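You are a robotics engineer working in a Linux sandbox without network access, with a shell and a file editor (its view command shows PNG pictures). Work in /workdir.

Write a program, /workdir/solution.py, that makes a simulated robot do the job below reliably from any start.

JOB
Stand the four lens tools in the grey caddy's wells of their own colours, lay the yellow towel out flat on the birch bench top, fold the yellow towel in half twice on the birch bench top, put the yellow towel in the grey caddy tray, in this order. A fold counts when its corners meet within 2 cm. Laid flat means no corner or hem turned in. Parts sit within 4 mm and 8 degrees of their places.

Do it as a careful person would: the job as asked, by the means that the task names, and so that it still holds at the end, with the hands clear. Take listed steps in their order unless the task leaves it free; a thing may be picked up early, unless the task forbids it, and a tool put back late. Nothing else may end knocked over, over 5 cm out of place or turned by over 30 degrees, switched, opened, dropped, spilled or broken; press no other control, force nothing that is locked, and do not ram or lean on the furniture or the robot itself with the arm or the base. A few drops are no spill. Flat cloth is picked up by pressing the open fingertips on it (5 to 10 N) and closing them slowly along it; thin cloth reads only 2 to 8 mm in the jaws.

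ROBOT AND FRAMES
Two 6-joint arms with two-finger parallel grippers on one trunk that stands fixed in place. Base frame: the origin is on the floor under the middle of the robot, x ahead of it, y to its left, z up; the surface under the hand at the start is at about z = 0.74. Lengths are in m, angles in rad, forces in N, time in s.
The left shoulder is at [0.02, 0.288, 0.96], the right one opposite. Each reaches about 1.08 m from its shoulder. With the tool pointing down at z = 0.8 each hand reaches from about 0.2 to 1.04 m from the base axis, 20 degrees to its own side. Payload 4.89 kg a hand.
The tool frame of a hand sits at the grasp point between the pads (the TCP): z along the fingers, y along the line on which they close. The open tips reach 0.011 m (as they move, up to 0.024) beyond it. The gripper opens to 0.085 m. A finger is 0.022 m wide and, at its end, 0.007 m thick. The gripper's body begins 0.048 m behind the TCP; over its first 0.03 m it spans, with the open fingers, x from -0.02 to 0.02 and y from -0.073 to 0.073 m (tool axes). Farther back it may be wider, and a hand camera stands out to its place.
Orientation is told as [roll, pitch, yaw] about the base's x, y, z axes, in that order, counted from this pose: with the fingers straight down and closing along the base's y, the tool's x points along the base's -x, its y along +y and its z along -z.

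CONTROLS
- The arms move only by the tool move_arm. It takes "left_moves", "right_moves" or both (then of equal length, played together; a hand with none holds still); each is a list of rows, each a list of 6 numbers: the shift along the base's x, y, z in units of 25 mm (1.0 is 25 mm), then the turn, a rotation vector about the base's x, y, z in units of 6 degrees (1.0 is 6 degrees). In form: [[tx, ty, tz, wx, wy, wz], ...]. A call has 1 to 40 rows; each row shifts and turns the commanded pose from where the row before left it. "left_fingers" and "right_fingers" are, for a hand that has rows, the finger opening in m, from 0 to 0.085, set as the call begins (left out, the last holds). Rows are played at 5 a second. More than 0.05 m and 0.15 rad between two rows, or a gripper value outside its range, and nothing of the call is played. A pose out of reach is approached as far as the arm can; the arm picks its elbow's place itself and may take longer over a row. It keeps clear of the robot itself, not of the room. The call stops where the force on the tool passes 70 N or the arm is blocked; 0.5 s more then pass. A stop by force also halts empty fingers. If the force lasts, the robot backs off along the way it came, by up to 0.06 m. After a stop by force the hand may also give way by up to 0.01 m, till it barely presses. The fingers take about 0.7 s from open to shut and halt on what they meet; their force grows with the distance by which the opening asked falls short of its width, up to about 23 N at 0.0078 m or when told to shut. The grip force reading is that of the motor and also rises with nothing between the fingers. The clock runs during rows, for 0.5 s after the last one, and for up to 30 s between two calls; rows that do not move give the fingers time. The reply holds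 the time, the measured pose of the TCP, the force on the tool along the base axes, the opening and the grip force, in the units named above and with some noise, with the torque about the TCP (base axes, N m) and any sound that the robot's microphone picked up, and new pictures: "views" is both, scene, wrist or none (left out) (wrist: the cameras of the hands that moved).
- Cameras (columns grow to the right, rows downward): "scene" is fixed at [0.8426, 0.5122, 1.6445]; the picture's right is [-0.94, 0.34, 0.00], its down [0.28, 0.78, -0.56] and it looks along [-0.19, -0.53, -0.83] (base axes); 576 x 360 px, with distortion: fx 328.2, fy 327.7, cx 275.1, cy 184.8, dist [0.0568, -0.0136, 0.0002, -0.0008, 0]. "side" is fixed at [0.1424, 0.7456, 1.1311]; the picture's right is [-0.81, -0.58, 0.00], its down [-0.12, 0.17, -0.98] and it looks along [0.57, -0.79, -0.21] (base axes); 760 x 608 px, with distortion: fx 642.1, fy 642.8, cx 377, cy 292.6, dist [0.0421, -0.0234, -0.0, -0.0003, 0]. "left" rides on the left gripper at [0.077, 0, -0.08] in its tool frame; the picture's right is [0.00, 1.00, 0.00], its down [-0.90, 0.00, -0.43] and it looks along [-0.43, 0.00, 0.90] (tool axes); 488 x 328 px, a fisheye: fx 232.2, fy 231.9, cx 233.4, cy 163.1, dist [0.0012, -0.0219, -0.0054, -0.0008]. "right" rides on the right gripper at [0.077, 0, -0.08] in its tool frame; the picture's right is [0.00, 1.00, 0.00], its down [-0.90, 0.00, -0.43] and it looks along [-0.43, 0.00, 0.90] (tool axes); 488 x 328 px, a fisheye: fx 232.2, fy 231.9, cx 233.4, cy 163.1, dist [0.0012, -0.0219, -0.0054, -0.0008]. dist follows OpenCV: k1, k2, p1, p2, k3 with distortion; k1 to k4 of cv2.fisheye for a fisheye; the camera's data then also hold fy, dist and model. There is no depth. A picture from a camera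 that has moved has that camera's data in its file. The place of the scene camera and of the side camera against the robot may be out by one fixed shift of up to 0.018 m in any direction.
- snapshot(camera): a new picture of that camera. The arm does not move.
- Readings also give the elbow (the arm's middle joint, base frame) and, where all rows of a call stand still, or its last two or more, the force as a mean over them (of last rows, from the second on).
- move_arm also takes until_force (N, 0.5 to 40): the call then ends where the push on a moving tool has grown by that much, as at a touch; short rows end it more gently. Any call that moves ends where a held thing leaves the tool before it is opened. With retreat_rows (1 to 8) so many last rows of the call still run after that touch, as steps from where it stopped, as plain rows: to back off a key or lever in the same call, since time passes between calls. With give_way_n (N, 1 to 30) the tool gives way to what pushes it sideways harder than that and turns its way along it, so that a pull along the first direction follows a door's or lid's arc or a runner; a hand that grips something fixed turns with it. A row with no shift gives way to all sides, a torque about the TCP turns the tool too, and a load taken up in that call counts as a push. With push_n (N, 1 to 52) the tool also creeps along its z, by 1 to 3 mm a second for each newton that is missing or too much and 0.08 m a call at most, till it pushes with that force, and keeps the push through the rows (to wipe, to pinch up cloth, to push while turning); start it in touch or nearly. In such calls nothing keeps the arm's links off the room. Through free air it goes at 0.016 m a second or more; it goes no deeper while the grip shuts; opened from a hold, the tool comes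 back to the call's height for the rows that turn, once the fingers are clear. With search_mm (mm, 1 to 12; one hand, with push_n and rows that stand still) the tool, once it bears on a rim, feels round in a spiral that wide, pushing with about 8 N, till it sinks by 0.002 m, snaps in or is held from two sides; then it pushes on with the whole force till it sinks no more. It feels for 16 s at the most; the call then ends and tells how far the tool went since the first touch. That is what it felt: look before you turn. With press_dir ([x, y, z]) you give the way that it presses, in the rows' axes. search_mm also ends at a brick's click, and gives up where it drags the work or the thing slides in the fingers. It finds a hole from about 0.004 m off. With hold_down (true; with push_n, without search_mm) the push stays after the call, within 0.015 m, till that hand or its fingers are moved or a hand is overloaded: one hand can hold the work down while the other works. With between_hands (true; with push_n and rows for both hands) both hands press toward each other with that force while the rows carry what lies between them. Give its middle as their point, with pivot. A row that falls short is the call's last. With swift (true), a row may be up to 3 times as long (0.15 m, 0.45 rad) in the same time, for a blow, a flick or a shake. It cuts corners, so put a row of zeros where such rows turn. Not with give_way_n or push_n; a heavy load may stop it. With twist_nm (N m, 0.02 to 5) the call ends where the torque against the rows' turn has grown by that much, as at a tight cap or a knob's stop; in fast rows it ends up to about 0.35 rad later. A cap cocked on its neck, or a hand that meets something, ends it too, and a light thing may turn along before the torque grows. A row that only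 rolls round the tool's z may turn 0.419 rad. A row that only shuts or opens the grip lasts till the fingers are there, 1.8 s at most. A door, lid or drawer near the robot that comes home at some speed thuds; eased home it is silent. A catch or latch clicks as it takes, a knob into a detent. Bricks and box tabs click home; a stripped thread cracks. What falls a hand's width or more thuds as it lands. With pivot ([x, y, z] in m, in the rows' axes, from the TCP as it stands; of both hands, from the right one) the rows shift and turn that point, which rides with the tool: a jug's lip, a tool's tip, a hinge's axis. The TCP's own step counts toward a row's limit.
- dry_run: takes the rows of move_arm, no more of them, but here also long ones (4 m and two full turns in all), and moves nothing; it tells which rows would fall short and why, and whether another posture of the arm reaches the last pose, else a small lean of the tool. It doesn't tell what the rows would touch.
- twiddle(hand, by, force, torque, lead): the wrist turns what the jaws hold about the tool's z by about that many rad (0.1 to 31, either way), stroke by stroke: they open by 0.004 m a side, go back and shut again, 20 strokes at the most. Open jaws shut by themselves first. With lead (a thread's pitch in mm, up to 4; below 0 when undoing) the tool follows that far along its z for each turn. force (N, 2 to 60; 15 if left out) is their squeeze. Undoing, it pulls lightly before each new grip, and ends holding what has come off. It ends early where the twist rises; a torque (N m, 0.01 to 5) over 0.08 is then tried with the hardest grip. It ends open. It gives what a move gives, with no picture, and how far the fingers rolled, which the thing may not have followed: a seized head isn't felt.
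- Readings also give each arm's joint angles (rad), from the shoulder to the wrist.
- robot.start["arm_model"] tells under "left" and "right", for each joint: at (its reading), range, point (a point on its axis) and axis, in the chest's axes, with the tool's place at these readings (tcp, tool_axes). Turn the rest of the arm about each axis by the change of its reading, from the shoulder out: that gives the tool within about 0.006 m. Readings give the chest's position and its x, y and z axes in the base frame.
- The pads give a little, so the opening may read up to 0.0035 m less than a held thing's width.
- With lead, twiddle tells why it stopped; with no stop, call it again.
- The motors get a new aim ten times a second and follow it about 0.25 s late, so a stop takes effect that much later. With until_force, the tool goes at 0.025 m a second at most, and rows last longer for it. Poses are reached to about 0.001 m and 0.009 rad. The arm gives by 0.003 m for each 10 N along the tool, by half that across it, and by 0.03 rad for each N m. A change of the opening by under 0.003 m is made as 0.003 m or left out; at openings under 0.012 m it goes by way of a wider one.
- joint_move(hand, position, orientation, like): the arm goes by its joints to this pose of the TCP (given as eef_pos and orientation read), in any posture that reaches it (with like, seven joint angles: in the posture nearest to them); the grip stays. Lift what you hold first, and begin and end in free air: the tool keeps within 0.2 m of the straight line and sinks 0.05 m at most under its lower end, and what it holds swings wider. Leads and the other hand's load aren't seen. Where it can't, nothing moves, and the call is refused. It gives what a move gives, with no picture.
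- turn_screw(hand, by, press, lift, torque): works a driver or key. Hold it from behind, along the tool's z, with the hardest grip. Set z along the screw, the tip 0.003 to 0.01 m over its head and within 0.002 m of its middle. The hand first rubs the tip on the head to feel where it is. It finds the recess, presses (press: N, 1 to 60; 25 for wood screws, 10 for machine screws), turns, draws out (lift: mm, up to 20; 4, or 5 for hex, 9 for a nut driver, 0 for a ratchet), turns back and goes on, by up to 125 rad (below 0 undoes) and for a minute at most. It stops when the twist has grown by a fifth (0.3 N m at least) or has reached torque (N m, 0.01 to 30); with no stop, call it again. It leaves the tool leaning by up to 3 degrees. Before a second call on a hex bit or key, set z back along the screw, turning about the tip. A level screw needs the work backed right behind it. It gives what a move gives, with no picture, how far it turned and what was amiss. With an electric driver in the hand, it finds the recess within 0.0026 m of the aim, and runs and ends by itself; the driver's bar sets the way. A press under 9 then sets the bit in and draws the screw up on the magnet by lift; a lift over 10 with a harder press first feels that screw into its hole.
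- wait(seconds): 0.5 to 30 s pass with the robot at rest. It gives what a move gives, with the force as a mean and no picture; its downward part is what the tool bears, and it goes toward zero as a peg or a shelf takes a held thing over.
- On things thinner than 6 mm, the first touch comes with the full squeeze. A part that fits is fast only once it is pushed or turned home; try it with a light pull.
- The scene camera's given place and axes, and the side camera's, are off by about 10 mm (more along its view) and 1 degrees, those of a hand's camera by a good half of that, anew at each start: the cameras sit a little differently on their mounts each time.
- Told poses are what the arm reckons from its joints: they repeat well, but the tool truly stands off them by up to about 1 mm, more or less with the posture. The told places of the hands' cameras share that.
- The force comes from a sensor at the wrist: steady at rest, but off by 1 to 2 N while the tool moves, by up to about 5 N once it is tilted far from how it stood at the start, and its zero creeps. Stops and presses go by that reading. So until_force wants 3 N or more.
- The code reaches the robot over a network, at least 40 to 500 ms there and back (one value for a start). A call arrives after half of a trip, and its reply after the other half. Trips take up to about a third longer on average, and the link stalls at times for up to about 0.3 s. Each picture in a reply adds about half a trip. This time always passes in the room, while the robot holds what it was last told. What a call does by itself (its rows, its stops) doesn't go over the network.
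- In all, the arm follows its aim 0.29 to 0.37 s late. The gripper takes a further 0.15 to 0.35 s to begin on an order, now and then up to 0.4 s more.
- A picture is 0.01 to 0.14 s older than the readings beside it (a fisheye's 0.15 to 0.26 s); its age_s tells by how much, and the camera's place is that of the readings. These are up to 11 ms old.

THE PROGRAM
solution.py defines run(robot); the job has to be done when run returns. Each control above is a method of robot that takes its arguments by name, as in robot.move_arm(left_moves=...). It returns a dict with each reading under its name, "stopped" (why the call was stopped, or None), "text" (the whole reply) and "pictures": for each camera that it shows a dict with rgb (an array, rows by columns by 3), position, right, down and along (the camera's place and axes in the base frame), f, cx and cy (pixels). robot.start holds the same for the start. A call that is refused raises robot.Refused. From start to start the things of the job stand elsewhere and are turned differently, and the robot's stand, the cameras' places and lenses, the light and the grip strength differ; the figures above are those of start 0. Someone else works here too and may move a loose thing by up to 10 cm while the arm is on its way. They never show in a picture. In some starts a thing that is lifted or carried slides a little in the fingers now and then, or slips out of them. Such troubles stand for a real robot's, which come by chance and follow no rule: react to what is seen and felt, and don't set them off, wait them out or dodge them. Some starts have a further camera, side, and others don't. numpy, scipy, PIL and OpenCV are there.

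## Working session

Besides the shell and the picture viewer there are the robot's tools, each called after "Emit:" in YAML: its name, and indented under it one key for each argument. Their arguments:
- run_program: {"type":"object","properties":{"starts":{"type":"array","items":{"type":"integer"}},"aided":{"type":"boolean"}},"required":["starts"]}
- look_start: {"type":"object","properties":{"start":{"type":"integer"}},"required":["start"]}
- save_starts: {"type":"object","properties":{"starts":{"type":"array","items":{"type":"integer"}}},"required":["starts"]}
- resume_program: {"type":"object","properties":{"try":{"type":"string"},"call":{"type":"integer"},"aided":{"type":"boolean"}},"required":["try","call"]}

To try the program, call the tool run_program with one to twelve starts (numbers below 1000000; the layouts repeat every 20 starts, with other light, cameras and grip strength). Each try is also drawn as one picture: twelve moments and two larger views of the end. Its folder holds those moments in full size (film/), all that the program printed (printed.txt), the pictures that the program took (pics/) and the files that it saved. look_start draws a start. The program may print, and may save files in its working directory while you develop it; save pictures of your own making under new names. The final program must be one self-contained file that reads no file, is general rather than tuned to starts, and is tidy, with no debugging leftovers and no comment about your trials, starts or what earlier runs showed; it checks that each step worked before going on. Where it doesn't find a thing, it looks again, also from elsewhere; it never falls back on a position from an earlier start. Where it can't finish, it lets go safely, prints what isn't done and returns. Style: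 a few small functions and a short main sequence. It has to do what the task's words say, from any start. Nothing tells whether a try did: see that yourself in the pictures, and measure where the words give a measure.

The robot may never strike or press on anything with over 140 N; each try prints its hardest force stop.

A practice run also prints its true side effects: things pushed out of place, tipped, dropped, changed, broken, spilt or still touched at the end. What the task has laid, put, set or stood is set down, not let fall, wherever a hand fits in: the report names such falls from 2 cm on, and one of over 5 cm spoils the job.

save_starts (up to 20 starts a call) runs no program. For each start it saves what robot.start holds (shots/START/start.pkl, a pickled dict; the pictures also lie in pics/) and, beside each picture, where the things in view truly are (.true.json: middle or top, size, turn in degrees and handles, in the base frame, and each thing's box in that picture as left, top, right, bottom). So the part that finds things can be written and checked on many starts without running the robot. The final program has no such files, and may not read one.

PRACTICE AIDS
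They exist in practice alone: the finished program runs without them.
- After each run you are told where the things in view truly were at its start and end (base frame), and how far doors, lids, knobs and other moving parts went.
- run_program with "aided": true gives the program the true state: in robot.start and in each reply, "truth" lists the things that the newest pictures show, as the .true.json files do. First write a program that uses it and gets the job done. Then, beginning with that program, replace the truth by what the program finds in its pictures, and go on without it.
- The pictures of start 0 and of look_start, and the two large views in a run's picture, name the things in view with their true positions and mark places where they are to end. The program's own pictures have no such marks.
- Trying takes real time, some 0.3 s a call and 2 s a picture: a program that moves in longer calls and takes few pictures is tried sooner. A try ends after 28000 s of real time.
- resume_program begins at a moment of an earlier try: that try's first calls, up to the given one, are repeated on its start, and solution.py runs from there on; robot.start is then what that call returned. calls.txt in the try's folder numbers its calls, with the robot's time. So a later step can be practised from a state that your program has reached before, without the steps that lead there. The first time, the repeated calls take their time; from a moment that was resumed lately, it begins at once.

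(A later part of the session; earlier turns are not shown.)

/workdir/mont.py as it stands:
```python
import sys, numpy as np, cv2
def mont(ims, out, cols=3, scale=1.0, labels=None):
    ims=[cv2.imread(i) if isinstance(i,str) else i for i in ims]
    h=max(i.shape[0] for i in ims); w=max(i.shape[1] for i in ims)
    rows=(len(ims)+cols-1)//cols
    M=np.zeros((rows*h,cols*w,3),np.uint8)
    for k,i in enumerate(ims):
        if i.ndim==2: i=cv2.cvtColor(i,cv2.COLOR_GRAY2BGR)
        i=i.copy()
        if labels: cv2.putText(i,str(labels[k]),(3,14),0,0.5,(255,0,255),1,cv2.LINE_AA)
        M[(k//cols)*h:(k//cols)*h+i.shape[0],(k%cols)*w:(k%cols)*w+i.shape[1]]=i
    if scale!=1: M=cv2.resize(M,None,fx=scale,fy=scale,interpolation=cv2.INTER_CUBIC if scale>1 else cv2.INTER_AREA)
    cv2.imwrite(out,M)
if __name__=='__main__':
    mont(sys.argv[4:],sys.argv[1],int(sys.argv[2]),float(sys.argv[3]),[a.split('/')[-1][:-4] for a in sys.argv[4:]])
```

```bash
cd /workdir/dev; cat p4_cloth.py; cat e5.py dbg.py
```

```text
# ---------------------------------------------------------------- seeing the towel

def aim(hand, target, distance):
    """A pose from which the camera sees the bench round a point, clear of the fingers."""
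    for pitch in range(12, -50, -3):
        rotation = turn([0, 1, 0], pitch) @ upright()
        position = above(target, 0) - rotation @ (np.array([0.077, 0, -0.08]) + distance * unit([-0.22, 0, 1]))
        if in_reach(hand, position, rotation):
            break
    return position, rotation


def overview(rig, xy, distance=0.52):
    aside = above([xy[0] - 0.15, min(xy[1] - 0.38, -0.25)], 0.28), upright()
    rig.move({"left": [aim("left", xy, distance)], "right": [aside]}, rest=2, views="wrist", fingers=0.085)
    return rig.view("left")


def work_spot(rig, caddy):
    """The middle of the bare patch of bench beside the caddy, nearest the robot, that takes the spread towel."""
    grid = np.stack(np.meshgrid(np.arange(0.3, 1.3, 0.005), np.arange(-0.6, 0.9, 0.005), indexing="ij"), axis=-1)
    view = overview(rig, caddy[:2] + [0.06, 0.34])
    mask = colour_mask(view.rgb, "wood") | colour_mask(view.rgb, "yellow")
    free = sample(mask, view.project(np.dstack([grid, np.full(grid.shape[:2], TABLE)])))
    free = cv2.morphologyEx(free, cv2.MORPH_CLOSE, np.ones((5, 5)))
    for width in (81, 75, 69):
        spots = grid[cv2.erode(free, np.ones((77, width)), borderValue=0) > 0]
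        if len(spots):
            return spots[spots[:, 0] < spots[:, 0].min() + 0.012].mean(axis=0)
    raise GiveUp("no room on the bench to spread the towel")


def towel_outline(view, height=0.003):
    """The towel's outline on the bench: points 2 mm apart, anticlockwise, or None."""
    rgb = cv2.resize(view.rgb, None, fx=3, fy=3, interpolation=cv2.INTER_LINEAR)
    mask = cv2.morphologyEx(colour_mask(rgb, "yellow"), cv2.MORPH_CLOSE, np.ones((5, 5)))
    contour = max(cv2.findContours(mask, cv2.RETR_EXTERNAL, cv2.CHAIN_APPROX_NONE)[0], key=cv2.contourArea, default=[])
    if len(contour) < 200:
        return None
    points = view.hit((contour[::3, 0] - 1) / 3, height)
    if cv2.contourArea(points.astype(np.float32), True) < 0:
        points = points[::-1]
    points = np.vstack([points, points[:1]])
    length = np.r_[0, np.cumsum(np.linalg.norm(np.diff(points, axis=0), axis=1))]
    return np.column_stack([np.interp(np.arange(0, length[-1], 0.002), length, p) for p in points.T])


def area(outline):
    return cv2.contourArea(outline.astype(np.float32))


Vertex = collections.namedtuple("Vertex", "xy angle outward")


def vertex_at(outline, i):
    ahead, behind = outline[(i + 16) % len(outline)] - outline[i], outline[i - 16] - outline[i]
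    angle = (heading(behind) - heading(ahead)) % 360
    return Vertex(outline[i], angle, heading(ahead) + angle / 2 + 180)


def vertices(outline):
    """The outline's outward corners."""
    found = [vertex_at(outline, i) for i in range(len(outline))]
    angles = np.array([vertex.angle for vertex in found])
    sharpest = np.min([np.roll(angles, k) for k in range(-12, 13)], axis=0)
    return [found[i] for i in np.flatnonzero((angles == sharpest) & (angles < 150))]


def box_corners(outline):
    """The outline's far left, far right, near right and near left corners."""
    box = cv2.boxPoints(cv2.minAreaRect(outline.astype(np.float32)))
    box = box[np.argsort([(90 - heading(corner - box.mean(axis=0))) % 360 for corner in box])]
    return [vertex_at(outline, np.linalg.norm(outline - corner, axis=1).argmin()) for corner in box]


def sides(corners):
    return np.array([np.linalg.norm(corners[i].xy - corners[(i + 1) % 4].xy) for i in range(4)])


def is_flat(outline):
    corners = box_corners(outline)
    return (area(outline) > 0.94 * TOWEL ** 2 and sides(corners).min() > 0.95 * TOWEL
            and max(abs(corner.angle - 90) for corner in corners) < 22)


# ---------------------------------------------------------------- pinching the towel

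Pinch = collections.namedtuple("Pinch", "cost xy rotation outward opening edge")
GAP = 0.004  # between the cloth's edge and the outer fingertip


def tip_pose(xy, height, rotation):
    """The pose that has the fingertips at this height over xy."""
    return above(xy, height + 0.011 * abs(rotation[2, 0]) + 0.012 * abs(rotation[2, 1])) - 0.024 * rotation[:, 2], rotation


def carry_pose(hand, xy, height, yaw, outward=None):
    return tip_pose(xy, height, leaned(hand, above(xy, height + 0.03), upright(yaw), outward)[1])


def yaw_of(rotation):
    return heading([rotation[1, 1], -rotation[0, 1]])


def pinches(hand, outline, vertex, opening, obstacles):
    """Ways to stand one fingertip on the cloth near a vertex and the other just beyond its edge."""
    edge = outline[np.linalg.norm(outline - vertex.xy, axis=1) < 0.04]
    found = []
    for swing in np.linspace(-1, 1, 5) * np.clip(min(vertex.angle, 180 - vertex.angle) / 2, 10, 45):
        outward = vertex.outward + swing
        along, across = direction(outward), direction(outward + 90)
        offset = 0.012 * swing / 45
        strip = edge[abs((edge - vertex.xy) @ across - offset) < 0.0135]
        xy = vertex.xy + offset * across + (((strip - vertex.xy) @ along).max() + GAP - opening / 2) * along
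        for yaw in (wrap(outward - 90), wrap(outward + 90)):
            for lean in (0, 8, -8, 16, -16, 24, -24):
                rotation = turn([*across, 0], P("tilt", hand)) @ turn([*along, 0], lean) @ upright(yaw)
                position, _ = tip_pose(xy, 0, rotation)
                if -160 < yaw * SIDE[hand] < 130 and in_reach(hand, position + [0, 0, 0.03], rotation):
                    if clearance(hand_points(opening) @ rotation.T + position, obstacles) > 0.008:
                        found.append(Pinch(0.002 * abs(lean) + 0.00003 * abs(yaw), xy, rotation, outward, opening, edge))
                    break
    return found


def follow_edge(view, pinch):
    """The pinch, moved with the cloth's edge as a close picture shows it, or None if the edge is gone."""
    steps = np.roll(pinch.edge, -2, axis=0) - np.roll(pinch.edge, 2, axis=0)
    good = np.linalg.norm(steps, axis=1) < 0.01
    points = np.c_[pinch.edge, np.full(len(steps), TABLE + 0.003)][good]
    normals = view.project(points + np.c_[steps[:, 1], -steps[:, 0], 0 * steps[:, 0]][good] * 0.3) - view.project(points)
    mask = cv2.GaussianBlur(view.mask("yellow"), (0, 0), 2)
    stay = 1 - 200 * np.linspace(-0.012, 0.012, 25) ** 2
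    shift, share = slide(view, mask, points, normals, 0.012, 0.001, lambda d: d * np.outer(stay, stay).reshape(-1, 1))
    dbg("   edge", shift, share)  #D
    return pinch._replace(xy=pinch.xy + shift, edge=pinch.edge + shift) if share > 0.15 else None


def squeeze(rig, plans):
    """Press the open fingertips on the cloth and close them; return the pinches that hold nothing."""
    hands = list(plans)
    rig.move({h: [tip_pose(p.xy, 0.006, p.rotation)] for h, p in plans.items()}, step=0.015, views="wrist")
    rig.grip(hands, None, rows=3, push_n=7, press_dir=[0, 0, -1])
    rig.grip(hands, 0.0, rows=3, push_n=7, press_dir=[0, 0, -1])
    rig.shift(hands, [0, 0, 0.012], step=0.012)
    rig.grip(hands, 0.0, rows=2, views="wrist")
    return {h: p for h, p in plans.items() if rig.width(h) < 0.001}


def take(rig, plans):
    """Pinch the cloth as planned; return the pinches made, or None if a hand stays empty."""
    plans = dict(plans)
    rig.move({h: [leaned(h, above(p.xy, 0.15), p.rotation), tip_pose(p.xy, 0.05, p.rotation)] for h, p in plans.items()},
             fingers={h: p.opening for h, p in plans.items()}, rest=2, views="wrist")
    plans = {h: follow_edge(rig.view(h), p) for h, p in plans.items()}
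    if None in plans.values():
        return None
    for attempt in range(3):
        todo = plans if attempt == 0 else missed
        keep("pinch", plans=dict(todo), params=dict(PARAMS), attempt=attempt)  #D
        missed = squeeze(rig, todo)
        dbg("PINCH", attempt, *["%s o%.3f t%d w%.4f/%.0f" % (h, p.opening, P("tilt", h), rig.width(h), rig.state[h + "_gripper_force"]) for h, p in todo.items()])  #D
        if not missed or attempt == 2:
            return None if missed else plans
        missed = {h: p._replace(opening=p.opening + 0.015, xy=p.xy - 0.0075 * direction(p.outward)) for h, p in missed.items()}
        rig.move({h: [tip_pose(p.xy, 0.05, p.rotation)] for h, p in missed.items()},
                 fingers={h: p.opening for h, p in missed.items()}, rest=3, views="wrist")
        missed = {h: follow_edge(rig.view(h), p) or p for h, p in missed.items()}
        plans.update(missed)


def carry(rig, poses, **options):
    """Move the hands on to their poses, also when the cloth slips out of one of them."""
    for _ in range(3):
        if rig.move({h: [pose] for h, pose in poses.items()}, **options) or "left the tool" not in (rig.state["stopped"] or ""):
            break


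def let_go(rig, hands, strokes=None):
    """Open the hands; with strokes, smooth the held tips down on the way out."""
    rig.grip(hands, {h: P("release", h) for h in hands} if strokes else 0.04, views="wrist")
    if strokes:
        rig.move({h: [(rig.pose(h)[0] + [*strokes[h] * P("wipe", h), 0], rig.pose(h)[1])] for h in hands}, step=0.012)
    rig.move({h: [leaned(h, above(rig.pose(h)[0], 0.13), rig.pose(h)[1])] for h in hands}, views="wrist")


# ---------------------------------------------------------------- spreading the towel

def choose_pair(outline, held_x, obstacles, rng):
    """A pinch for each hand at the two vertices most like the ends of one hem."""
    tips = vertices(outline)
    ways = {(h, i): pinches(h, outline, v, P("opening", h), obstacles) for h in BOTH for i, v in enumerate(tips)}
    costs = [0.0015 * min(abs(v.angle - 88), 40 if v.angle < 88 else 90) - 0.3 * np.clip(v.xy[0] - held_x, 0, 0.3)
             + 0.01 * rng.random() for v in tips]
    options = []
    for (i, p), (j, q) in itertools.permutations(enumerate(tips), 2):
        length, along = np.linalg.norm(p.xy - q.xy), wrap(heading(p.xy - q.xy), 90)
        if length < 0.15 or not -10 < along < 190:
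            continue
        aside = (outline - q.xy) @ direction(along + 90)
        cost = costs[i] + costs[j] + 0.6 * abs(length - TOWEL) + 0.6 * min(aside.max(), -aside.min())
        plans = {}
        for hand, k in zip(BOTH, (i, j)):
            def bother(way):
                inward = SIDE[hand] * way.rotation[:2, 0] @ direction(along) < -0.3
                skew = abs(direction(way.outward) @ direction(along))
                return way.cost + 0.02 * abs(skew - P("skew", hand)) + inward * (1 if length < 0.27 else 0.02)
            plans[hand] = min(ways[hand, k], key=bother, default=None)
            cost += bother(plans[hand]) if plans[hand] else 1
        options.append((cost, plans))
    cost, plans = min(options, key=lambda option: option[0], default=(1, None))
    return plans if cost < 0.8 else None


def drape(rig, plans, spot):
    """Lift the towel by two points, draw it taut between them and lay it down toward the robot."""
    chord = plans["left"].xy - plans["right"].xy
    middle, half, along = plans["right"].xy + chord / 2, np.linalg.norm(chord) / 2 - 0.005, wrap(heading(chord), 90)
    yaws = {h: 90 * np.sign(wrap(yaw_of(p.rotation) - along + 90)) for h, p in plans.items()}

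    def poses(xy, height, angle=90):
        return {h: carry_pose(h, xy + SIDE[h] * half * direction(angle), height, yaws[h] + angle - 90, [1, 0]) for h in BOTH}

    carry(rig, poses((middle + spot) / 2, 0.16, (along + 90) / 2))
    carry(rig, poses(spot - [0.03, 0], 0.35), views="wrist")
    if all(rig.width(h) > 0.0005 for h in BOTH):
        rig.move({h: [(rig.pose(h)[0] + [0, SIDE[h] * (0.21 - half), 0], rig.pose(h)[1])] for h in BOTH},
                 step=0.005, until_force=3, views="both")
        half = (rig.pose("left")[0][1] - rig.pose("right")[0][1]) / 2 - 0.003
    far = next(x for x in np.arange(0.21, -0.2, -0.01) if all(r[2, 2] < -0.65 for _, r in poses(spot + [x, 0], 0.33).values()))
    dbg("   far", far, "half", half)  #D
    carry(rig, poses(spot + [far, 0], 0.33), rest=2)
    carry(rig, poses(spot + [-0.1, 0], 0.04), step=0.03)
    carry(rig, poses(spot + [-0.135, 0], 0.005), step=0.015, views="wrist")
    let_go(rig, BOTH, {h: np.array([-1.0, 0]) for h in BOTH})


def shake_out(rig, outline, spot, obstacles, rng):
    """Hang the towel from one of its tips and lay it down lengthwise."""
    ways = [(way.cost + 0.0005 * v.angle + 0.03 * rng.random(), h, way) for v in vertices(outline) for h in BOTH
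            for way in pinches(h, outline, v, 0.045, obstacles)]
    _, hand, way = min(ways, key=lambda option: option[0])
    if take(rig, {hand: way}):
        for xy, height in ((way.xy, 0.15), (spot + [0.1, 0], 0.42), (spot + [-0.135, 0], 0.01)):
            carry(rig, {hand: carry_pose(hand, xy, height, yaw_of(way.rotation))})
    let_go(rig, [hand])


def spread_towel(rig, spot, obstacles, rng):
    """Drape the towel until it lies flat; return its outline."""
    held_x, flats = np.inf, 0
    for _ in range(ROUNDS):
        shuffle_params()  #D
        outline = towel_outline(overview(rig, spot))
        corners = box_corners(outline)  #D
        dbg("ROUND cover %.2f" % (area(outline) / TOWEL ** 2), is_flat(outline), sides(corners), [int(c.angle) for c in corners], PARAMS)  #D
        flats += is_flat(outline)
        if is_flat(outline) and flats > EXTRA:
            keep("plan", outline=outline, plans={})  #D
            return outline
        plans = choose_pair(outline, held_x, obstacles, rng)
        keep("plan", outline=outline, plans=plans or {})  #D
        if plans is None:
            shake_out(rig, outline, spot, obstacles, rng)
        elif plans := take(rig, plans):
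            drape(rig, plans, spot)
            held_x = spot[0] - 0.135
        else:
            let_go(rig, BOTH)
    return None


# ---------------------------------------------------------------- folding the towel

def fold(rig, outline, moves, opening, obstacles):
    """Carry points of the towel's edge over to the opposite edge; moves gives each hand's (vertex, goal)."""
    toward = heading(sum(goal - vertex.xy for vertex, goal in moves.values()))
    plans = {h: min(pinches(h, outline, vertex, opening[h], obstacles),
                    key=lambda way: way.cost + 0.0003 * abs(wrap(way.outward - toward + 180))) for h, (vertex, _) in moves.items()}
    keep("plan", outline=outline, plans=plans)  #D
    made = take(rig, plans)
    if not made:
        return let_go(rig, list(moves))
    ends, turns = {}, {}
    for h, (vertex, goal) in moves.items():
        held = plans[h].xy - vertex.xy - (made[h].opening - plans[h].opening / 2 - P("slack", h)) * direction(plans[h].outward)
        ends[h] = goal + held - 2 * (held @ direction(toward)) * direction(toward)
        turns[h] = -2 * wrap(plans[h].outward - toward + 180)
    span = np.mean([np.linalg.norm(ends[h] - made[h].xy) for h in moves])
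    for part, height in ((0.2, 0.3 * span), (0.5, 0.48 * span), (0.8, 0.28 * span), (0.97, 0.03), (1, P("drop", "left"))):
        carry(rig, {h: carry_pose(h, p.xy + part * (ends[h] - p.xy), height, yaw_of(p.rotation) + part * turns[h])
                    for h, p in made.items()}, step=0.02, views="wrist")
    let_go(rig, list(moves), {h: direction(made[h].outward + 180 + turns[h]) for h in moves})


def fold_towel(rig, outline, spot, obstacles):
    far_left, far_right, near_right, near_left = box_corners(outline)
    fold(rig, outline, {"left": (far_left, near_left.xy), "right": (far_right, near_right.xy)},
         {h: P("opening", h) for h in BOTH}, obstacles)
    outline = towel_outline(overview(rig, spot, 0.4))
    far_left, far_right, near_right, near_left = corners = box_corners(outline)
    dbg("FOLD1", sides(corners), [c.xy.round(3).tolist() for c in corners], PARAMS)  #D
    share = P("share", "left")
    shuffle_params()  #D
    vertex = vertex_at(outline, np.linalg.norm(outline - near_left.xy - share * (far_left.xy - near_left.xy), axis=1).argmin())
    fold(rig, outline, {"left": (vertex, near_right.xy + share * (far_right.xy - near_right.xy))}, {"left": P("opening2", "left")}, obstacles)
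    outline = towel_outline(overview(rig, spot, 0.4))
    corners = box_corners(outline)  #D
    dbg("FOLD2", share, sides(corners), [c.xy.round(3).tolist() for c in corners], PARAMS)  #D
    return outline


def put_in_tray(rig, outline, caddy, obstacles):
    far_left, far_right, near_right, near_left = box_corners(outline)
    vertex = vertex_at(outline, np.linalg.norm(outline - (far_left.xy + near_left.xy) / 2, axis=1).argmin())
    way = min(pinches("right", outline, vertex, 0.05, obstacles), key=lambda way: way.cost + 0.001 * abs(way.outward - vertex.outward))
    keep("plan", outline=outline, plans={"right": way})  #D
    if take(rig, {"right": way}):
        tray, yaw = caddy[:2] + TRAY_OFFSET * direction(np.degrees(caddy[2])), np.degrees(caddy[2])
        across = direction(yaw + 90)
        for xy, height in ((way.xy - 0.06 * across, 0.12), (way.xy - 0.08 * across, 0.2), (tray - 0.07 * across, 0.2), (tray - 0.07 * across, 0.145),
                           (tray + 0.03 * across, 0.04), (tray + 0.04 * across, 0.014)):
            carry(rig, {"right": carry_pose("right", xy, height, yaw)}, step=0.025, views="wrist")
    let_go(rig, ["right"])
    view = rig.look("right", aim("right", caddy[:2] + [TRAY_OFFSET, 0], 0.35), fingers=0.085)
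    park(rig, "right")


ROUNDS, EXTRA = 8, 1
PARAMS = {}
CHOICES = dict(opening=(0.024, 0.032, 0.042), tilt=(0, 2), skew=(0, 0.707), release=(0.012, 0.025), wipe=(0.0, 0.04, 0.04),
               slack=(0.004,), drop=(0.008,), share=(0.0, 0.25, 0.5), opening2=(0.035, 0.05))
def P(name, hand):
    return PARAMS[name][hand == "right"]
def shuffle_params():
    PARAMS.update({k: [v[i] for i in RNG.integers(len(v), size=2)] for k, v in CHOICES.items()})
def run(robot):
    global RNG
    RNG = np.random.default_rng(int(1e4 * abs(sum(robot.start["left_eef_pos"]) + 7 * sum(robot.start["right_eef_pos"]))) + 1)
    shuffle_params()
    rig = Rig(robot)
    caddy = survey(rig)
    places = stow_tools(rig, caddy)
    keep("mounts", mounts=rig.mounts, caddy=caddy)
    spot = work_spot(rig, caddy)
    dbg("spot", spot, spot - caddy[:2])
    outline = spread_towel(rig, spot, places, np.random.default_rng(0))
    if outline is not None:
        outline = fold_towel(rig, outline, spot, places)
        put_in_tray(rig, outline, caddy, places)


import pickle as _pickle, time as _time, traceback as _tb
_LOG = []
_F = open("dbg.txt", "w")
def dbg(*a):
    print(*[np.round(x, 4).tolist() if isinstance(x, (np.ndarray, np.floating)) else x for x in a], file=_F, flush=True)
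def truth(st, name):
    return next((t for t in st.get("truth") or [] if t["name"] == name), None)
def keep(tag, **kw):
    if "plans" in kw: kw["plans"] = {h: p._asdict() for h, p in kw["plans"].items()}
    _LOG.append(dict(tag=tag, **kw))
class _Spy:
    def __init__(s, robot):
        s._r = robot; s.start = robot.start; s.Refused = robot.Refused; s.n = 0; s.t0 = _time.time(); s.truth = {}
        s._see(robot.start)
    def _see(s, st):
        for t in st.get("truth") or []: s.truth[t["name"]] = t
    def __getattr__(s, name):
        def call(**kw):
            s.n += 1
            st = getattr(s._r, name)(**kw); s._see(st)
            if "t" in st:
                hs = [h for h in SIDE if h + "_moves" in kw]
                opts = {k: (round(v, 4) if isinstance(v, float) else v) for k, v in kw.items() if not k.endswith("_moves") and v != "none"}
                extra = [l[:110] for l in st["text"].split("\n") if not l.startswith(("left_", "right_", "chest", "t:")) and "allow a turn" not in l]
                dbg("#%d t=%.1f r=%.0f" % (s.n, st["t"], _time.time() - s.t0), len(kw.get(hs[0] + "_moves")) if hs else name, *["%s %s %s F%s w%.4f/%.0f" % (h[0].upper(), st[h + "_eef_pos"], np.degrees(st[h + "_orientation"]).round().astype(int).tolist(), st[h + "_ft_force"], st[h + "_gripper_width"], st[h + "_gripper_force"]) for h in hs], opts, *extra)
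            if st.get("pictures"):
                _LOG.append(dict(tag="pic", n=s.n, st=st))
                t = truth(st, "yellow towel")
                if t and getattr(s, "last", None) != t["own_corners"]:
                    s.last = t["own_corners"]; dbg("      towel", t["own_corners"], t["top_z"], t["lies_open"])
            return st
        return call
_run = run
def run(robot):
    try:
        _run(_Spy(robot))
    except Exception:
        dbg(_tb.format_exc()); raise
    finally:
        _pickle.dump(_LOG, open("log.pkl", "wb"))
```

```bash
cd /workdir/runs; ls; for s in 23 29; do echo "== $s"; awk '/^spot/{f=1} f' 008_start$s/dbg.txt | cut -c1-330 | head -24; done
```

```text
002_start0
003_start0
003_start1
003_start2
003_start3
003_start4
003_start5
004_start13
004_start7
004_start8
005_start0
005_start1
005_start2
005_start3
005_start5
005_start7
005_start8
005_start9
006_start8
007_start8
008_start20
008_start21
008_start22
008_start23
008_start24
008_start25
008_start26
008_start27
008_start28
008_start29
008_start30
008_start31
== 23
spot [0.71, 0.19] [0.0552, 0.3393]
#68 t=132.0 r=264 3 L [0.7429, 0.1899, 1.1679] [0, 9, 0] F[0.2, 0.6, 0.3] w0.0853/0 R [0.5597, -0.2502, 1.0199] [0, 0, 0] F[-0.1, 0.2, 0.1] w0.0853/0 {'views': 'wrist', 'left_fingers': 0.085, 'right_fingers': 0.085}
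ROUND cover 0.23 False [0.1142, 0.1917, 0.1179, 0.1646] [120, 109, 96, 125] {'opening': [0.024, 0.032], 'tilt': [0, 0], 'skew': [0.707, 0.707], 'release': [0.012, 0.025], 'wipe': [0.04, 0.0], 'slack': [0.004, 0.004], 'drop': [0.008, 0.008], 'share': [0.25, 0.25], 'opening2': [0.035, 0.05]}
#69 t=136.2 r=271 20 L [0.7409, 0.2063, 0.8892] [0, 0, -130] F[-0.3, 0.1, 0.5] w0.0244/0 R [0.5673, 0.1506, 0.8978] [0, 0, -32] F[-0.1, -0.5, -0.1] w0.0325/0 {'views': 'wrist', 'left_fingers': 0.024, 'right_fingers': 0.032} right hand out of reach, approached as far as the arm can: row 16 (row 16: the arm would meet the other ar
   edge [-0.009, -0.002] 0.46761324774744406
   edge [0.003, 0.004] 0.6114910912305249
#70 t=137.2 r=275 9 L [0.7402, 0.2059, 0.8763] [0, 0, -130] F[0.6, 0.3, 1.1] w0.0244/0 R [0.5676, 0.1523, 0.89] [0, 0, -32] F[-0.1, -0.3, 0.1] w0.0325/0 {'views': 'wrist'} right hand out of reach, approached as far as the arm can: row 1 (row 1: the arm would meet the other arm; sho
#71 t=138.6 r=277 3 L [0.7401, 0.2059, 0.8721] [0, 0, -130] F[0.2, -0.8, 1.2] w0.0244/0 R [0.5675, 0.1525, 0.8816] [0, 0, -32] F[-0.2, -0.3, 0.0] w0.0325/0 {'push_n': 7, 'press_dir': [0, 0, -1]}
#72 t=140.6 r=280 3 L [0.7404, 0.2058, 0.8669] [0, 0, -131] F[0.2, -0.5, 0.7] w0.0000/17 R [0.5672, 0.1523, 0.8734] [0, 0, -32] F[-0.1, -0.3, 0.1] w0.0000/17 {'push_n': 7, 'press_dir': [0, 0, -1], 'left_fingers': 0.0, 'right_fingers': 0.0}
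#73 t=141.7 r=282 2 L [0.7403, 0.2059, 0.8791] [0, 0, -131] F[0.0, -0.1, -0.6] w0.0000/16 R [0.5673, 0.1523, 0.8852] [0, 0, -32] F[0.0, -0.3, -0.3] w0.0000/17 {}
#74 t=142.8 r=285 2 L [0.7403, 0.2059, 0.8789] [0, 0, -131] F[-0.1, -0.2, -0.6] w0.0000/16 R [0.5673, 0.1523, 0.8849] [0, 0, -32] F[0.0, -0.2, -0.5] w0.0000/17 {'views': 'wrist', 'left_fingers': 0.0, 'right_fingers': 0.0}
PINCH 0 left o0.024 t0 w0.0000/16 right o0.032 t0 w0.0000/17
#75 t=143.6 r=289 5 L [0.7402, 0.2059, 0.8789] [0, 0, -131] F[-0.5, -0.2, -1.0] w0.0232/0 R [0.5671, 0.1521, 0.8849] [0, 0, -32] F[-0.1, -0.2, -0.1] w0.0348/0 {'views': 'wrist', 'left_fingers': 0.039, 'right_fingers': 0.047} left hand out of reach, approached as far as the arm can: row 1 (row 1: the arm would meet the other arm;
   edge [0.0, -0.001] 0.4935943987125784
   edge [0.0, -0.001] 0.6060589832299634
#76 t=144.7 r=292 9 L [0.7403, 0.2059, 0.8789] [0, 0, -131] F[-0.3, -0.1, -0.5] w0.0389/0 R [0.5678, 0.154, 0.8801] [0, 0, -32] F[-0.2, -0.1, -0.2] w0.0473/0 {'views': 'wrist'} left hand out of reach, approached as far as the arm can: row 1 (row 1: the arm would meet the other arm; shor right hand out of reach, approached as far
#77 t=146.1 r=294 3 L [0.7405, 0.2058, 0.8701] [0, 0, -131] F[0.1, -0.6, 0.5] w0.0389/0 R [0.568, 0.1542, 0.8712] [0, 0, -32] F[-0.3, -0.3, -0.3] w0.0473/0 {'push_n': 7, 'press_dir': [0, 0, -1]} stops so far: 1
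#78 t=148.2 r=298 3 L [0.7404, 0.2059, 0.8615] [0, 0, -131] F[-0.2, -0.1, 0.6] w0.0000/18 R [0.5679, 0.1539, 0.8627] [0, 0, -32] F[0.1, 0.0, 0.2] w0.0000/18 {'push_n': 7, 'press_dir': [0, 0, -1], 'left_fingers': 0.0, 'right_fingers': 0.0} stops so far: 1
#79 t=149.4 r=300 2 L [0.7403, 0.2061, 0.8732] [0, 0, -131] F[-0.2, -0.8, -0.1] w0.0000/18 R [0.5677, 0.1538, 0.8748] [0, 0, -32] F[-0.1, 0.2, -0.3] w0.0000/18 {} stops so far: 1
#80 t=150.5 r=304 2 L [0.7403, 0.2061, 0.8732] [0, 0, -131] F[-0.2, -0.4, -0.5] w0.0000/19 R [0.5677, 0.1538, 0.8748] [0, 0, -32] F[-0.2, -0.1, -0.6] w0.0000/18 {'views': 'wrist', 'left_fingers': 0.0, 'right_fingers': 0.0} stops so far: 1
PINCH 1 left o0.039 t0 w0.0000/19 right o0.047 t0 w0.0000/18
#81 t=151.2 r=307 5 L [0.7403, 0.206, 0.8732] [0, 0, -131] F[-0.2, -0.8, -0.2] w0.0067/0 R [0.5677, 0.1538, 0.8748] [0, 0, -32] F[-0.2, 0.0, -0.5] w0.0148/0 {'views': 'wrist', 'left_fingers': 0.054, 'right_fingers': 0.062} left hand out of reach, approached as far as the arm can: row 1 (row 1: the arm would meet the other arm; s
   edge [0.0, 0.001] 0.4900981459494681
   edge [0.0, 0.0] 0.6295387446880341
== 29
spot [0.805, 0.145] [0.0514, 0.3441]
#59 t=156.7 r=267 3 L [0.7699, 0.1447, 1.1687] [0, 0, 0] F[0.5, -0.4, 0.5] w0.0852/0 R [0.6555, -0.2499, 1.0204] [0, 0, 0] F[-0.3, 0.2, -0.4] w0.0852/0 {'views': 'wrist', 'left_fingers': 0.085, 'right_fingers': 0.085}
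ROUND cover 0.28 False [0.1148, 0.2037, 0.1159, 0.1621] [174, 106, 128, 126] {'opening': [0.042, 0.042], 'tilt': [0, 0], 'skew': [0.707, 0.707], 'release': [0.025, 0.025], 'wipe': [0.04, 0.04], 'slack': [0.004, 0.004], 'drop': [0.008, 0.008], 'share': [0.0, 0.5], 'opening2': [0.05, 0.05]}
#60 t=161.3 r=275 20 L [0.9099, 0.1453, 0.9246] [4, 8, -109] F[-0.7, 0.4, 0.4] w0.0420/0 R [0.7301, 0.0689, 0.9097] [0, 0, -32] F[-0.2, 0.2, -0.6] w0.0424/0 {'views': 'wrist', 'left_fingers': 0.042, 'right_fingers': 0.042} right hand out of reach, approached as far as the arm can: row 14 (row 14: the arm would meet the other arm
   edge [-0.012, -0.005] 0.4529803128289141
   edge [0.002, -0.002] 0.6529995061135727
#61 t=163.0 r=280 11 L [0.9114, 0.1447, 0.9109] [3, 8, -110] F[-1.0, 0.5, 0.4] w0.0420/0 R [0.7309, 0.0703, 0.9059] [0, 0, -32] F[0.0, 0.3, -0.4] w0.0424/0 {'views': 'wrist'} right hand out of reach, approached as far as the arm can: row 1 (row 1: the arm would meet the other arm; sho
#62 t=165.1 r=283 3 L [0.9115, 0.1445, 0.903] [3, 8, -110] F[0.5, 0.7, 1.1] w0.0420/0 R [0.7308, 0.0703, 0.8968] [0, 0, -32] F[0.0, 0.0, -0.7] w0.0424/0 {'push_n': 7, 'press_dir': [0, 0, -1]}
#63 t=167.4 r=286 3 L [0.9111, 0.1443, 0.8993] [3, 8, -110] F[0.0, 0.5, 0.8] w0.0000/24 R [0.7305, 0.0704, 0.8905] [0, 0, -32] F[0.0, 0.3, -0.3] w0.0000/26 {'push_n': 7, 'press_dir': [0, 0, -1], 'left_fingers': 0.0, 'right_fingers': 0.0}
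#64 t=168.9 r=288 2 L [0.9105, 0.1447, 0.9121] [3, 8, -110] F[0.2, 0.3, -0.1] w0.0000/24 R [0.7306, 0.0703, 0.9022] [0, 0, -32] F[0.0, -0.3, 0.1] w0.0000/26 {}
#65 t=170.3 r=292 2 L [0.9104, 0.1448, 0.9117] [3, 8, -110] F[-0.1, 0.6, 0.1] w0.0000/24 R [0.7306, 0.0703, 0.9023] [0, 0, -32] F[-0.1, 0.1, -0.1] w0.0000/27 {'views': 'wrist', 'left_fingers': 0.0, 'right_fingers': 0.0}
PINCH 0 left o0.042 t0 w0.0000/24 right o0.042 t0 w0.0000/27
#66 t=172.7 r=298 6 L [0.9104, 0.1438, 0.8796] [2, 8, -115] F[-0.8, 0.7, 0.8] w0.0569/0 R [0.7302, 0.0703, 0.9027] [0, 0, -32] F[0.6, 0.0, -0.3] w0.0576/0 {'views': 'wrist', 'left_fingers': 0.057, 'right_fingers': 0.057} right hand out of reach, approached as far as the arm can: row 1 (row 1: the arm would meet the other arm; sh
   edge [0.0, -0.001] 0.5385498929456661
   edge [-0.001, 0.0] 0.6637922620947544
#67 t=174.4 r=303 10 L [0.9104, 0.1437, 0.8688] [2, 8, -116] F[0.1, 0.7, 0.7] w0.0569/0 R [0.7305, 0.0701, 0.9019] [0, 0, -32] F[0.3, 0.0, -0.6] w0.0576/0 {'views': 'wrist'} right hand out of reach, approached as far as the arm can: row 1 (row 1: the arm would meet the other arm; sho
#68 t=176.5 r=306 3 L [0.9105, 0.1432, 0.8614] [2, 8, -116] F[-0.2, 0.4, 0.5] w0.0569/0 R [0.7305, 0.0703, 0.8927] [0, 0, -32] F[0.0, 0.1, -0.2] w0.0576/0 {'push_n': 7, 'press_dir': [0, 0, -1]}
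#69 t=178.9 r=309 3 L [0.9101, 0.1435, 0.8514] [2, 8, -116] F[0.3, 0.6, 0.5] w0.0000/26 R [0.7305, 0.0704, 0.8837] [0, 0, -32] F[-0.5, -0.2, -0.2] w0.0000/26 {'push_n': 7, 'press_dir': [0, 0, -1], 'left_fingers': 0.0, 'right_fingers': 0.0}
#70 t=180.4 r=311 2 L [0.9101, 0.1432, 0.8644] [2, 8, -116] F[-0.3, 0.2, -0.2] w0.0000/26 R [0.7302, 0.0702, 0.8953] [0, 0, -32] F[0.0, -0.3, -0.3] w0.0000/27 {}
#71 t=181.9 r=315 2 L [0.9101, 0.1432, 0.8641] [2, 8, -116] F[-0.1, -0.2, -0.3] w0.0000/26 R [0.7302, 0.0702, 0.8952] [0, 0, -32] F[0.2, 0.0, -0.5] w0.0000/27 {'views': 'wrist', 'left_fingers': 0.0, 'right_fingers': 0.0}
PINCH 1 left o0.057 t0 w0.0000/26 right o0.057 t0 w0.0000/27
#72 t=183.3 r=320 6 L [0.9101, 0.1432, 0.8641] [2, 8, -116] F[-0.4, -0.1, -0.3] w0.0312/0 R [0.7301, 0.0701, 0.8953] [0, 0, -32] F[0.0, 0.0, -0.3] w0.0329/0 {'views': 'wrist', 'left_fingers': 0.072, 'right_fingers': 0.072} left hand out of reach, approached as far as the arm can: row 1 (row 1: the arm would meet the other arm; s
   edge [0.0, 0.0] 0.5418075752493582
   edge [0.001, 0.0] 0.6769889393809515
```

```bash
cd /workdir/runs; cut -c1-250 008_start22/dbg.txt | head -90
```

```text
#1 t=2.2 r=3 7 R [0.6797, -0.25, 0.98] [0, 0, 0] F[-0.3, -0.1, -0.3] w0.0853/0 {'views': 'wrist'}
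      towel [[0.68, 0.182, 0.741], [0.768, 0.156, 0.756], [0.586, 0.022, 0.741], [0.56, 0.18, 0.741]] 0.803 0.28
#2 t=4.3 r=6 5 R [0.667, -0.2026, 0.8799] [0, 0, 0] F[0.2, -0.3, 0.1] w0.0853/0 {'views': 'wrist'}
#3 t=7.4 r=10 11 R [0.607, -0.1825, 0.9003] [0, 0, -70] F[0.2, -0.1, 0.3] w0.0853/0 {'views': 'wrist'}
#4 t=10.6 r=15 11 R [0.6564, -0.2037, 0.9905] [0, 0, 0] F[0.2, -0.1, -0.4] w0.0853/0 {'views': 'wrist'}
#5 t=14.0 r=19 12 R [0.6064, -0.2232, 0.8985] [0, 0, 80] F[-0.1, -0.1, 0.1] w0.0853/0 {'views': 'wrist'}
calibrated right 16 [-0.003, -0.011, -0.0014, 0.0004, 0.0045, -0.0101, 0.605, -0.1996, -0.0016] 0.088 0.7411
#6 t=19.0 r=26 10 R [0.5055, -0.3987, 0.9913] [0, 0, 0] F[-0.2, 0.5, -0.5] w0.0853/0 {}
#7 t=21.4 r=29 8 L [0.6652, -0.0595, 0.9606] [0, 0, 0] F[0.4, 0.4, 0.0] w0.0853/0 {'views': 'wrist'}
#8 t=24.0 r=33 8 L [0.6249, -0.0997, 0.8893] [0, 0, -45] F[0.5, 0.3, 0.0] w0.0853/0 {'views': 'wrist'}
#9 t=26.8 r=37 9 L [0.6247, -0.1193, 0.8997] [0, 0, -100] F[0.7, -0.3, 0.0] w0.0853/0 {'views': 'wrist'}
calibrated left 9 [0.0023, -0.0016, -0.0132, 0.0099, 0.0036, -0.004, 0.6048, -0.2009, -0.0016] 0.0711 0.5179
#10 t=31.9 r=43 14 L [0.5001, 0.4797, 1.01] [0, 0, 0] F[0.5, -0.1, 0.3] w0.0853/0 {}
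#11 t=33.7 r=46 5 R [0.5044, -0.2799, 0.9393] [0, 0, 0] F[0.2, -0.1, -0.3] w0.0853/0 {'views': 'wrist'}
#12 t=36.4 r=51 7 R [0.5052, -0.0796, 0.9407] [0, 0, 0] F[-0.1, 0.0, -0.1] w0.0853/0 {'views': 'wrist'}
tools {'orange': (array([ 0.49629307, -0.15098298]), 0.7576907277107239), 'green': (array([ 0.51585236, -0.10569492]), 0.30386883020401), 'blue': (array([ 0.58196239, -0.37500822]), 0.7275626063346863), 'red': (array([ 0.51636666, -0.24362803]), 0.90
#13 t=39.2 r=55 8 R [0.496, -0.1509, 0.8844] [0, 0, 45] F[-0.3, 0.2, -0.4] w0.0364/0 {'views': 'wrist', 'right_fingers': 0.036}
pick orange 45 [0.4964, -0.1515] [0.0001, -0.0005] 0.72548907995224
#14 t=41.2 r=59 5 R [0.496, -0.1515, 0.8248] [0, 0, 45] F[-0.2, 0.3, 0.0] w0.0364/0 {'views': 'wrist'}
   low [0.4963, -0.1513] 0.7220171689987183
#15 t=43.5 r=62 6 R [0.497, -0.1512, 0.7956] [0, 0, 45] F[0.1, 0.2, -0.3] w0.0364/0 {'views': 'wrist', 'until_force': 6}
#16 t=45.2 r=65 1 R [0.4971, -0.1513, 0.7957] [0, 0, 45] F[-0.2, 0.2, 0.3] w0.0200/37 {'views': 'wrist', 'right_fingers': 0.0}
place orange 45 0.05
#17 t=47.1 r=69 4 R [0.4967, -0.1511, 0.8446] [0, 0, 45] F[0.6, 0.3, -0.8] w0.0200/38 {'views': 'wrist'}
#18 t=49.9 r=74 9 R [0.6302, -0.263, 0.8448] [0, 0, 45] F[-0.2, 0.2, -0.5] w0.0200/38 {'views': 'wrist'}
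   well [-0.0001, 0.0001] 0.9427222609519958
#19 t=51.1 r=75 1 R [0.6044, -0.2876, 0.845] [0, 0, 45] F[0.2, 0.1, -0.5] w0.0200/38 {}
#20 t=52.1 r=77 1 R [0.6047, -0.2877, 0.8367] [0, 0, 45] F[-0.2, 0.5, 0.2] w0.0200/38 {}
#21 t=55.2 r=83 11 R [0.6056, -0.2879, 0.7995] [0, 0, 45] F[0.2, 0.9, 0.5] w0.0200/37 {'views': 'wrist', 'until_force': 4} stopped in row 11 (right hand): the force on the tool changed by as much as was asked; the commanded pose now 
   peck (0, 0) 0.0015 [-0.09, 0.0, 0.01]
#22 t=56.8 r=84 1 R [0.6055, -0.2879, 0.7995] [0, 0, 45] F[0.1, 0.7, 0.0] w0.0325/0 {'right_fingers': 0.032}
#23 t=58.5 r=88 4 R [0.6039, -0.2873, 0.8853] [0, 1, 45] F[-0.5, 0.4, -0.4] w0.0325/0 {'views': 'wrist'}
#24 t=61.1 r=91 8 R [0.5158, -0.1057, 0.885] [0, 0, 0] F[0.1, -0.2, 0.1] w0.0432/0 {'views': 'wrist', 'right_fingers': 0.043}
pick green 0 [0.5157, -0.1046] [-0.0002, 0.001] 0.29159751534461975
#25 t=63.1 r=94 5 R [0.5166, -0.1045, 0.8319] [0, 0, 0] F[0.2, 0.4, 0.3] w0.0432/0 {'views': 'wrist'}
   low [0.5157, -0.1048] 0.3401085138320923
#26 t=65.3 r=98 6 R [0.5147, -0.1047, 0.802] [0, 0, 0] F[0.1, 0.6, -0.3] w0.0432/0 {'views': 'wrist', 'until_force': 6}
#27 t=67.7 r=102 1 R [0.5148, -0.1046, 0.8021] [0, 0, 0] F[0.0, 0.6, -0.3] w0.0260/38 {'views': 'wrist', 'right_fingers': 0.0}
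place green -45 0.05
#28 t=69.6 r=106 4 R [0.5149, -0.1045, 0.8517] [0, 0, 0] F[0.1, 0.2, -0.4] w0.0260/38 {'views': 'wrist'}
#29 t=72.6 r=113 10 R [0.6296, -0.2607, 0.8524] [0, 0, -45] F[-0.2, 0.2, -0.4] w0.0260/38 {'views': 'wrist'}
   well [0.0, 0.0003] 0.9144916534423828
#30 t=73.8 r=115 1 R [0.6046, -0.2356, 0.8521] [0, 0, -45] F[0.3, -0.3, -0.3] w0.0260/38 {}
#31 t=74.9 r=117 1 R [0.605, -0.2356, 0.843] [0, 0, -45] F[0.1, 0.2, -0.2] w0.0260/37 {}
#32 t=76.9 r=123 11 R [0.6051, -0.2358, 0.8272] [0, 0, -45] F[0.1, -0.2, -0.4] w0.0260/38 {'views': 'wrist', 'until_force': 4} stopped in row 6 (right hand): the force on the tool changed by as much as was asked; the commanded pose now l
   peck (0, 0) 0.0222 [0.01, 0.08, 0.0]
#33 t=78.1 r=124 1 R [0.6053, -0.2357, 0.8315] [0, 0, -45] F[-0.1, 0.2, -0.6] w0.0260/38 {}
#34 t=79.1 r=126 1 R [0.6033, -0.2344, 0.8316] [0, 0, -45] F[0.6, 0.5, -0.2] w0.0260/38 {}
#35 t=81.6 r=131 8 R [0.6033, -0.2347, 0.8061] [0, 0, -45] F[0.0, 0.4, 1.7] w0.0260/38 {'views': 'wrist', 'until_force': 4} stopped in row 8 (right hand): the force on the tool changed by as much as was asked; the commanded pose now l
   peck (-1, 0) 0.0011 [-0.07, 0.0, 0.01]
#36 t=83.2 r=135 1 R [0.6033, -0.2347, 0.8061] [0, 0, -45] F[-0.3, 0.5, -0.3] w0.0387/0 {'right_fingers': 0.039}
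#37 t=84.9 r=138 4 R [0.6047, -0.2356, 0.8849] [0, 0, -45] F[-0.2, 0.2, -0.5] w0.0387/0 {'views': 'wrist'}
#38 t=87.5 r=143 8 R [0.5823, -0.3749, 0.8849] [0, 0, 0] F[-0.4, 0.2, -0.4] w0.0476/0 {'views': 'wrist', 'right_fingers': 0.048}
pick blue 0 [0.582, -0.3742] [0.0, 0.0009] 0.611727237701416
#39 t=89.5 r=147 5 R [0.5817, -0.3738, 0.8297] [0, 0, 0] F[0.4, 0.4, 0.3] w0.0476/0 {'views': 'wrist'}
   low [0.5818, -0.374] 0.5603839159011841
#40 t=91.7 r=151 6 R [0.5814, -0.3748, 0.8003] [0, 0, 0] F[-0.3, 0.3, 0.0] w0.0476/0 {'views': 'wrist', 'until_force': 6}
#41 t=93.9 r=155 1 R [0.5814, -0.3749, 0.8005] [0, 0, 0] F[-0.2, 0.3, -0.3] w0.0317/38 {'views': 'wrist', 'right_fingers': 0.0}
place blue 0 0.098
#42 t=96.0 r=161 5 R [0.5816, -0.375, 0.8977] [0, 0, 0] F[0.0, 0.5, -1.1] w0.0312/38 {'views': 'wrist'}
#43 t=99.3 r=169 12 R [0.64, -0.1158, 0.8977] [0, 0, 0] F[-1.4, -1.4, -0.3] w0.0312/37 {'views': 'wrist'}
   well [-0.0129, -0.0156] 0.0
#44 t=100.6 r=172 1 R [0.6053, -0.1152, 0.8985] [0, 0, 0] F[-0.2, 0.4, -0.4] w0.0312/38 {}
#45 t=102.0 r=175 3 R [0.6048, -0.1159, 0.8412] [-1, 0, 0] F[-0.1, 0.3, -0.2] w0.0312/38 {}
#46 t=104.0 r=179 11 R [0.605, -0.1158, 0.8258] [0, 0, 0] F[0.2, -0.1, 0.9] w0.0312/37 {'views': 'wrist', 'until_force': 4} stopped in row 6 (right hand): the force on the tool changed by as much as was asked; the commanded pose now l
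   peck (0, 0) 0.0228 [0.0, 0.04, 0.01]
#47 t=105.2 r=181 1 R [0.6051, -0.1158, 0.8298] [-1, 0, 0] F[0.2, 0.4, -0.5] w0.0312/38 {}
#48 t=106.3 r=183 1 R [0.6037, -0.1153, 0.8295] [0, 0, 0] F[-0.1, 0.6, -0.5] w0.0312/38 {}
#49 t=107.7 r=187 8 R [0.6032, -0.1158, 0.8255] [0, 0, 0] F[0.5, 0.0, 1.0] w0.0312/38 {'views': 'wrist', 'until_force': 4} stopped in row 3 (right hand): the force on the tool changed by as much as was asked; the commanded pose now l
   peck (-1, 0) 0.0225 [-0.04, 0.05, -0.01]
#50 t=108.9 r=188 1 R [0.6031, -0.1156, 0.8298] [0, 0, 0] F[-0.6, 0.1, -0.8] w0.0312/38 {}
#51 t=109.9 r=190 1 R [0.6071, -0.1158, 0.8293] [0, 0, 0] F[0.0, 0.3, -0.9] w0.0312/38 {}
#52 t=111.3 r=194 8 R [0.6069, -0.116, 0.8256] [0, 0, 0] F[-0.4, 0.2, 0.4] w0.0312/38 {'views': 'wrist', 'until_force': 4} stopped in row 3 (right hand): the force on the tool changed by as much as was asked; the commanded pose now l
   peck (1, 0) 0.0226 [-0.04, -0.07, 0.0]
#53 t=112.5 r=196 1 R [0.6072, -0.1158, 0.8297] [0, 0, 0] F[-0.1, 0.2, -0.9] w0.0312/38 {}
#54 t=113.6 r=198 1 R [0.6056, -0.1133, 0.8293] [0, 0, 0] F[0.2, 0.0, -1.8] w0.0312/38 {}
#55 t=115.0 r=201 8 R [0.6048, -0.1138, 0.8258] [0, 0, 0] F[0.3, -0.2, -0.1] w0.0312/37 {'views': 'wrist', 'until_force': 4} stopped in row 3 (right hand): the force on the tool changed by as much as was asked; the commanded pose now l
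   peck (0, -1) 0.0228 [0.04, -0.01, 0.0]
#56 t=116.2 r=203 1 R [0.6048, -0.1135, 0.8295] [0, 0, 0] F[0.1, -0.1, -1.0] w0.0312/38 {}
#57 t=117.2 r=205 1 R [0.6054, -0.1169, 0.8295] [0, 0, 0] F[0.1, 0.7, -1.1] w0.0312/37 {}
#58 t=118.6 r=209 8 R [0.6054, -0.1177, 0.8256] [0, 0, 0] F[0.1, -0.5, 0.9] w0.0312/38 {'views': 'wrist', 'until_force': 4} stopped in row 3 (right hand): the force on the tool changed by as much as was asked; the commanded pose now l
   peck (0, 1) 0.0226 [0.04, -0.03, -0.01]
#59 t=119.8 r=211 1 R [0.6054, -0.1174, 0.8298] [0, 0, 0] F[-0.2, 0.5, -0.9] w0.0312/38 {}
#60 t=120.9 r=212 1 R [0.6011, -0.1152, 0.8292] [0, 0, 0] F[-0.1, 0.3, -0.7] w0.0312/38 {}
#61 t=122.2 r=215 8 R [0.6004, -0.1156, 0.8258] [0, 0, 0] F[-0.3, 0.4, 1.0] w0.0312/38 {'views': 'wrist', 'until_force': 4} stopped in row 3 (right hand): the force on the tool changed by as much as was asked; the commanded pose now l
   peck (-2, 0) 0.0228 [-0.08, -0.02, -0.01]
#62 t=123.4 r=217 1 R [0.6005, -0.1157, 0.8299] [0, 0, 0] F[-0.1, 0.7, -0.3] w0.0312/37 {}
#63 t=124.5 r=220 1 R [0.6036, -0.114, 0.8295] [0, 0, 0] F[-0.2, 0.5, -0.8] w0.0312/38 {}
#64 t=125.9 r=223 8 R [0.6032, -0.1138, 0.8258] [0, 0, 0] F[0.0, 0.1, 0.3] w0.0312/38 {'views': 'wrist', 'until_force': 4} stopped in row 3 (right hand): the force on the tool changed by as much as was asked; the commanded pose now l
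   peck (-1, -1) 0.0228 [-0.02, -0.02, 0.0]
```

```bash
cd /workdir/dev; cat show.py; python3 - <<'E'
import pickle
L=pickle.load(open('/workdir/runs/008_start22/log.pkl','rb'))
last=None
for e in L:
    if e['tag']=='pic':
        for t in e['st'].get('truth') or []:
            if 'caddy' in t['name'] and 'tray' not in t['name'] and 'well' not in t['name']:
                s=(t['name'],t.get('centre'),t.get('turn_deg',t.get('turn')))
                if s!=last: print(e['n'],e['st']['t'],{k:v for k,v in t.items() if k!='box'}); last=s
E
cat /workdir/runs/008_start22/printed.txt | head; ls /workdir/runs/008_start22
```

```text
import sys,pickle; sys.path.insert(0,'..')
from mont import *
# show.py cols scale run:cam:n1,n2 ...
ims=[];lab=[]
for a in sys.argv[3:]:
    run,cam,ns=a.split(':'); ns=[int(n) for n in ns.split(',')] if '-' not in ns else range(int(ns.split('-')[0]),int(ns.split('-')[1])+1)
    r,s=run.split('.')
    for e in pickle.load(open(f'../runs/{r}_start{s}/log.pkl','rb')):
        if e['tag']=='pic' and e['n'] in ns:
            for c in cam.split(','):
                if c in e['st']['pictures']:
                    im=e['st']['pictures'][c]['rgb'][...,::-1]
                    ims.append(cv2.resize(im,(488,int(488*im.shape[0]/im.shape[1]))) if im.shape[1]!=488 else im); lab.append(f"{s} #{e['n']} {c[0]}")
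mont(ims,'/tmp/a.png',int(sys.argv[1]),float(sys.argv[2]),lab)
1 2.2 {'name': 'grey caddy', 'centre': [0.717, -0.2, 0.753], 'size': [0.236, 0.283, 0.026], 'yaw': -90.0, 'tilt': 0, 'foot_top_z': [0.74, 0.766]}
43 99.3 {'name': 'grey caddy', 'centre': [0.781, -0.076, 0.753], 'size': [0.236, 0.283, 0.026], 'yaw': -118.0, 'tilt': 0, 'foot_top_z': [0.74, 0.766]}
Traceback (most recent call last):
  File "solution.py", line 866, in run
    _run(_Spy(robot))
    ~~~~^^^^^^^^^^^^^
  File "solution.py", line 823, in run
    spot = work_spot(rig, caddy)
calls.txt
dbg.txt
film
film.png
log.pkl
pics
printed.txt
solution.py
```

```bash
cd /workdir/dev; python3 show.py 3 0.9 008.22:right:37,38,41,42,43,46; python3 - <<'E'
import pickle
L=pickle.load(open('/workdir/runs/008_start22/log.pkl','rb'))
for e in L:
    if e['tag']=='pic' and e['n'] in (37,38,41,42,43,46):
        print(e['n'],[(t['name'],t['centre'],t.get('tilt')) for t in e['st'].get('truth') or [] if 'towel' not in t['name'] and 'bench' not in t['name']])
E
```

```text
Traceback (most recent call last):
  File "<stdin>", line 5, in <module>
KeyError: 'centre'
```

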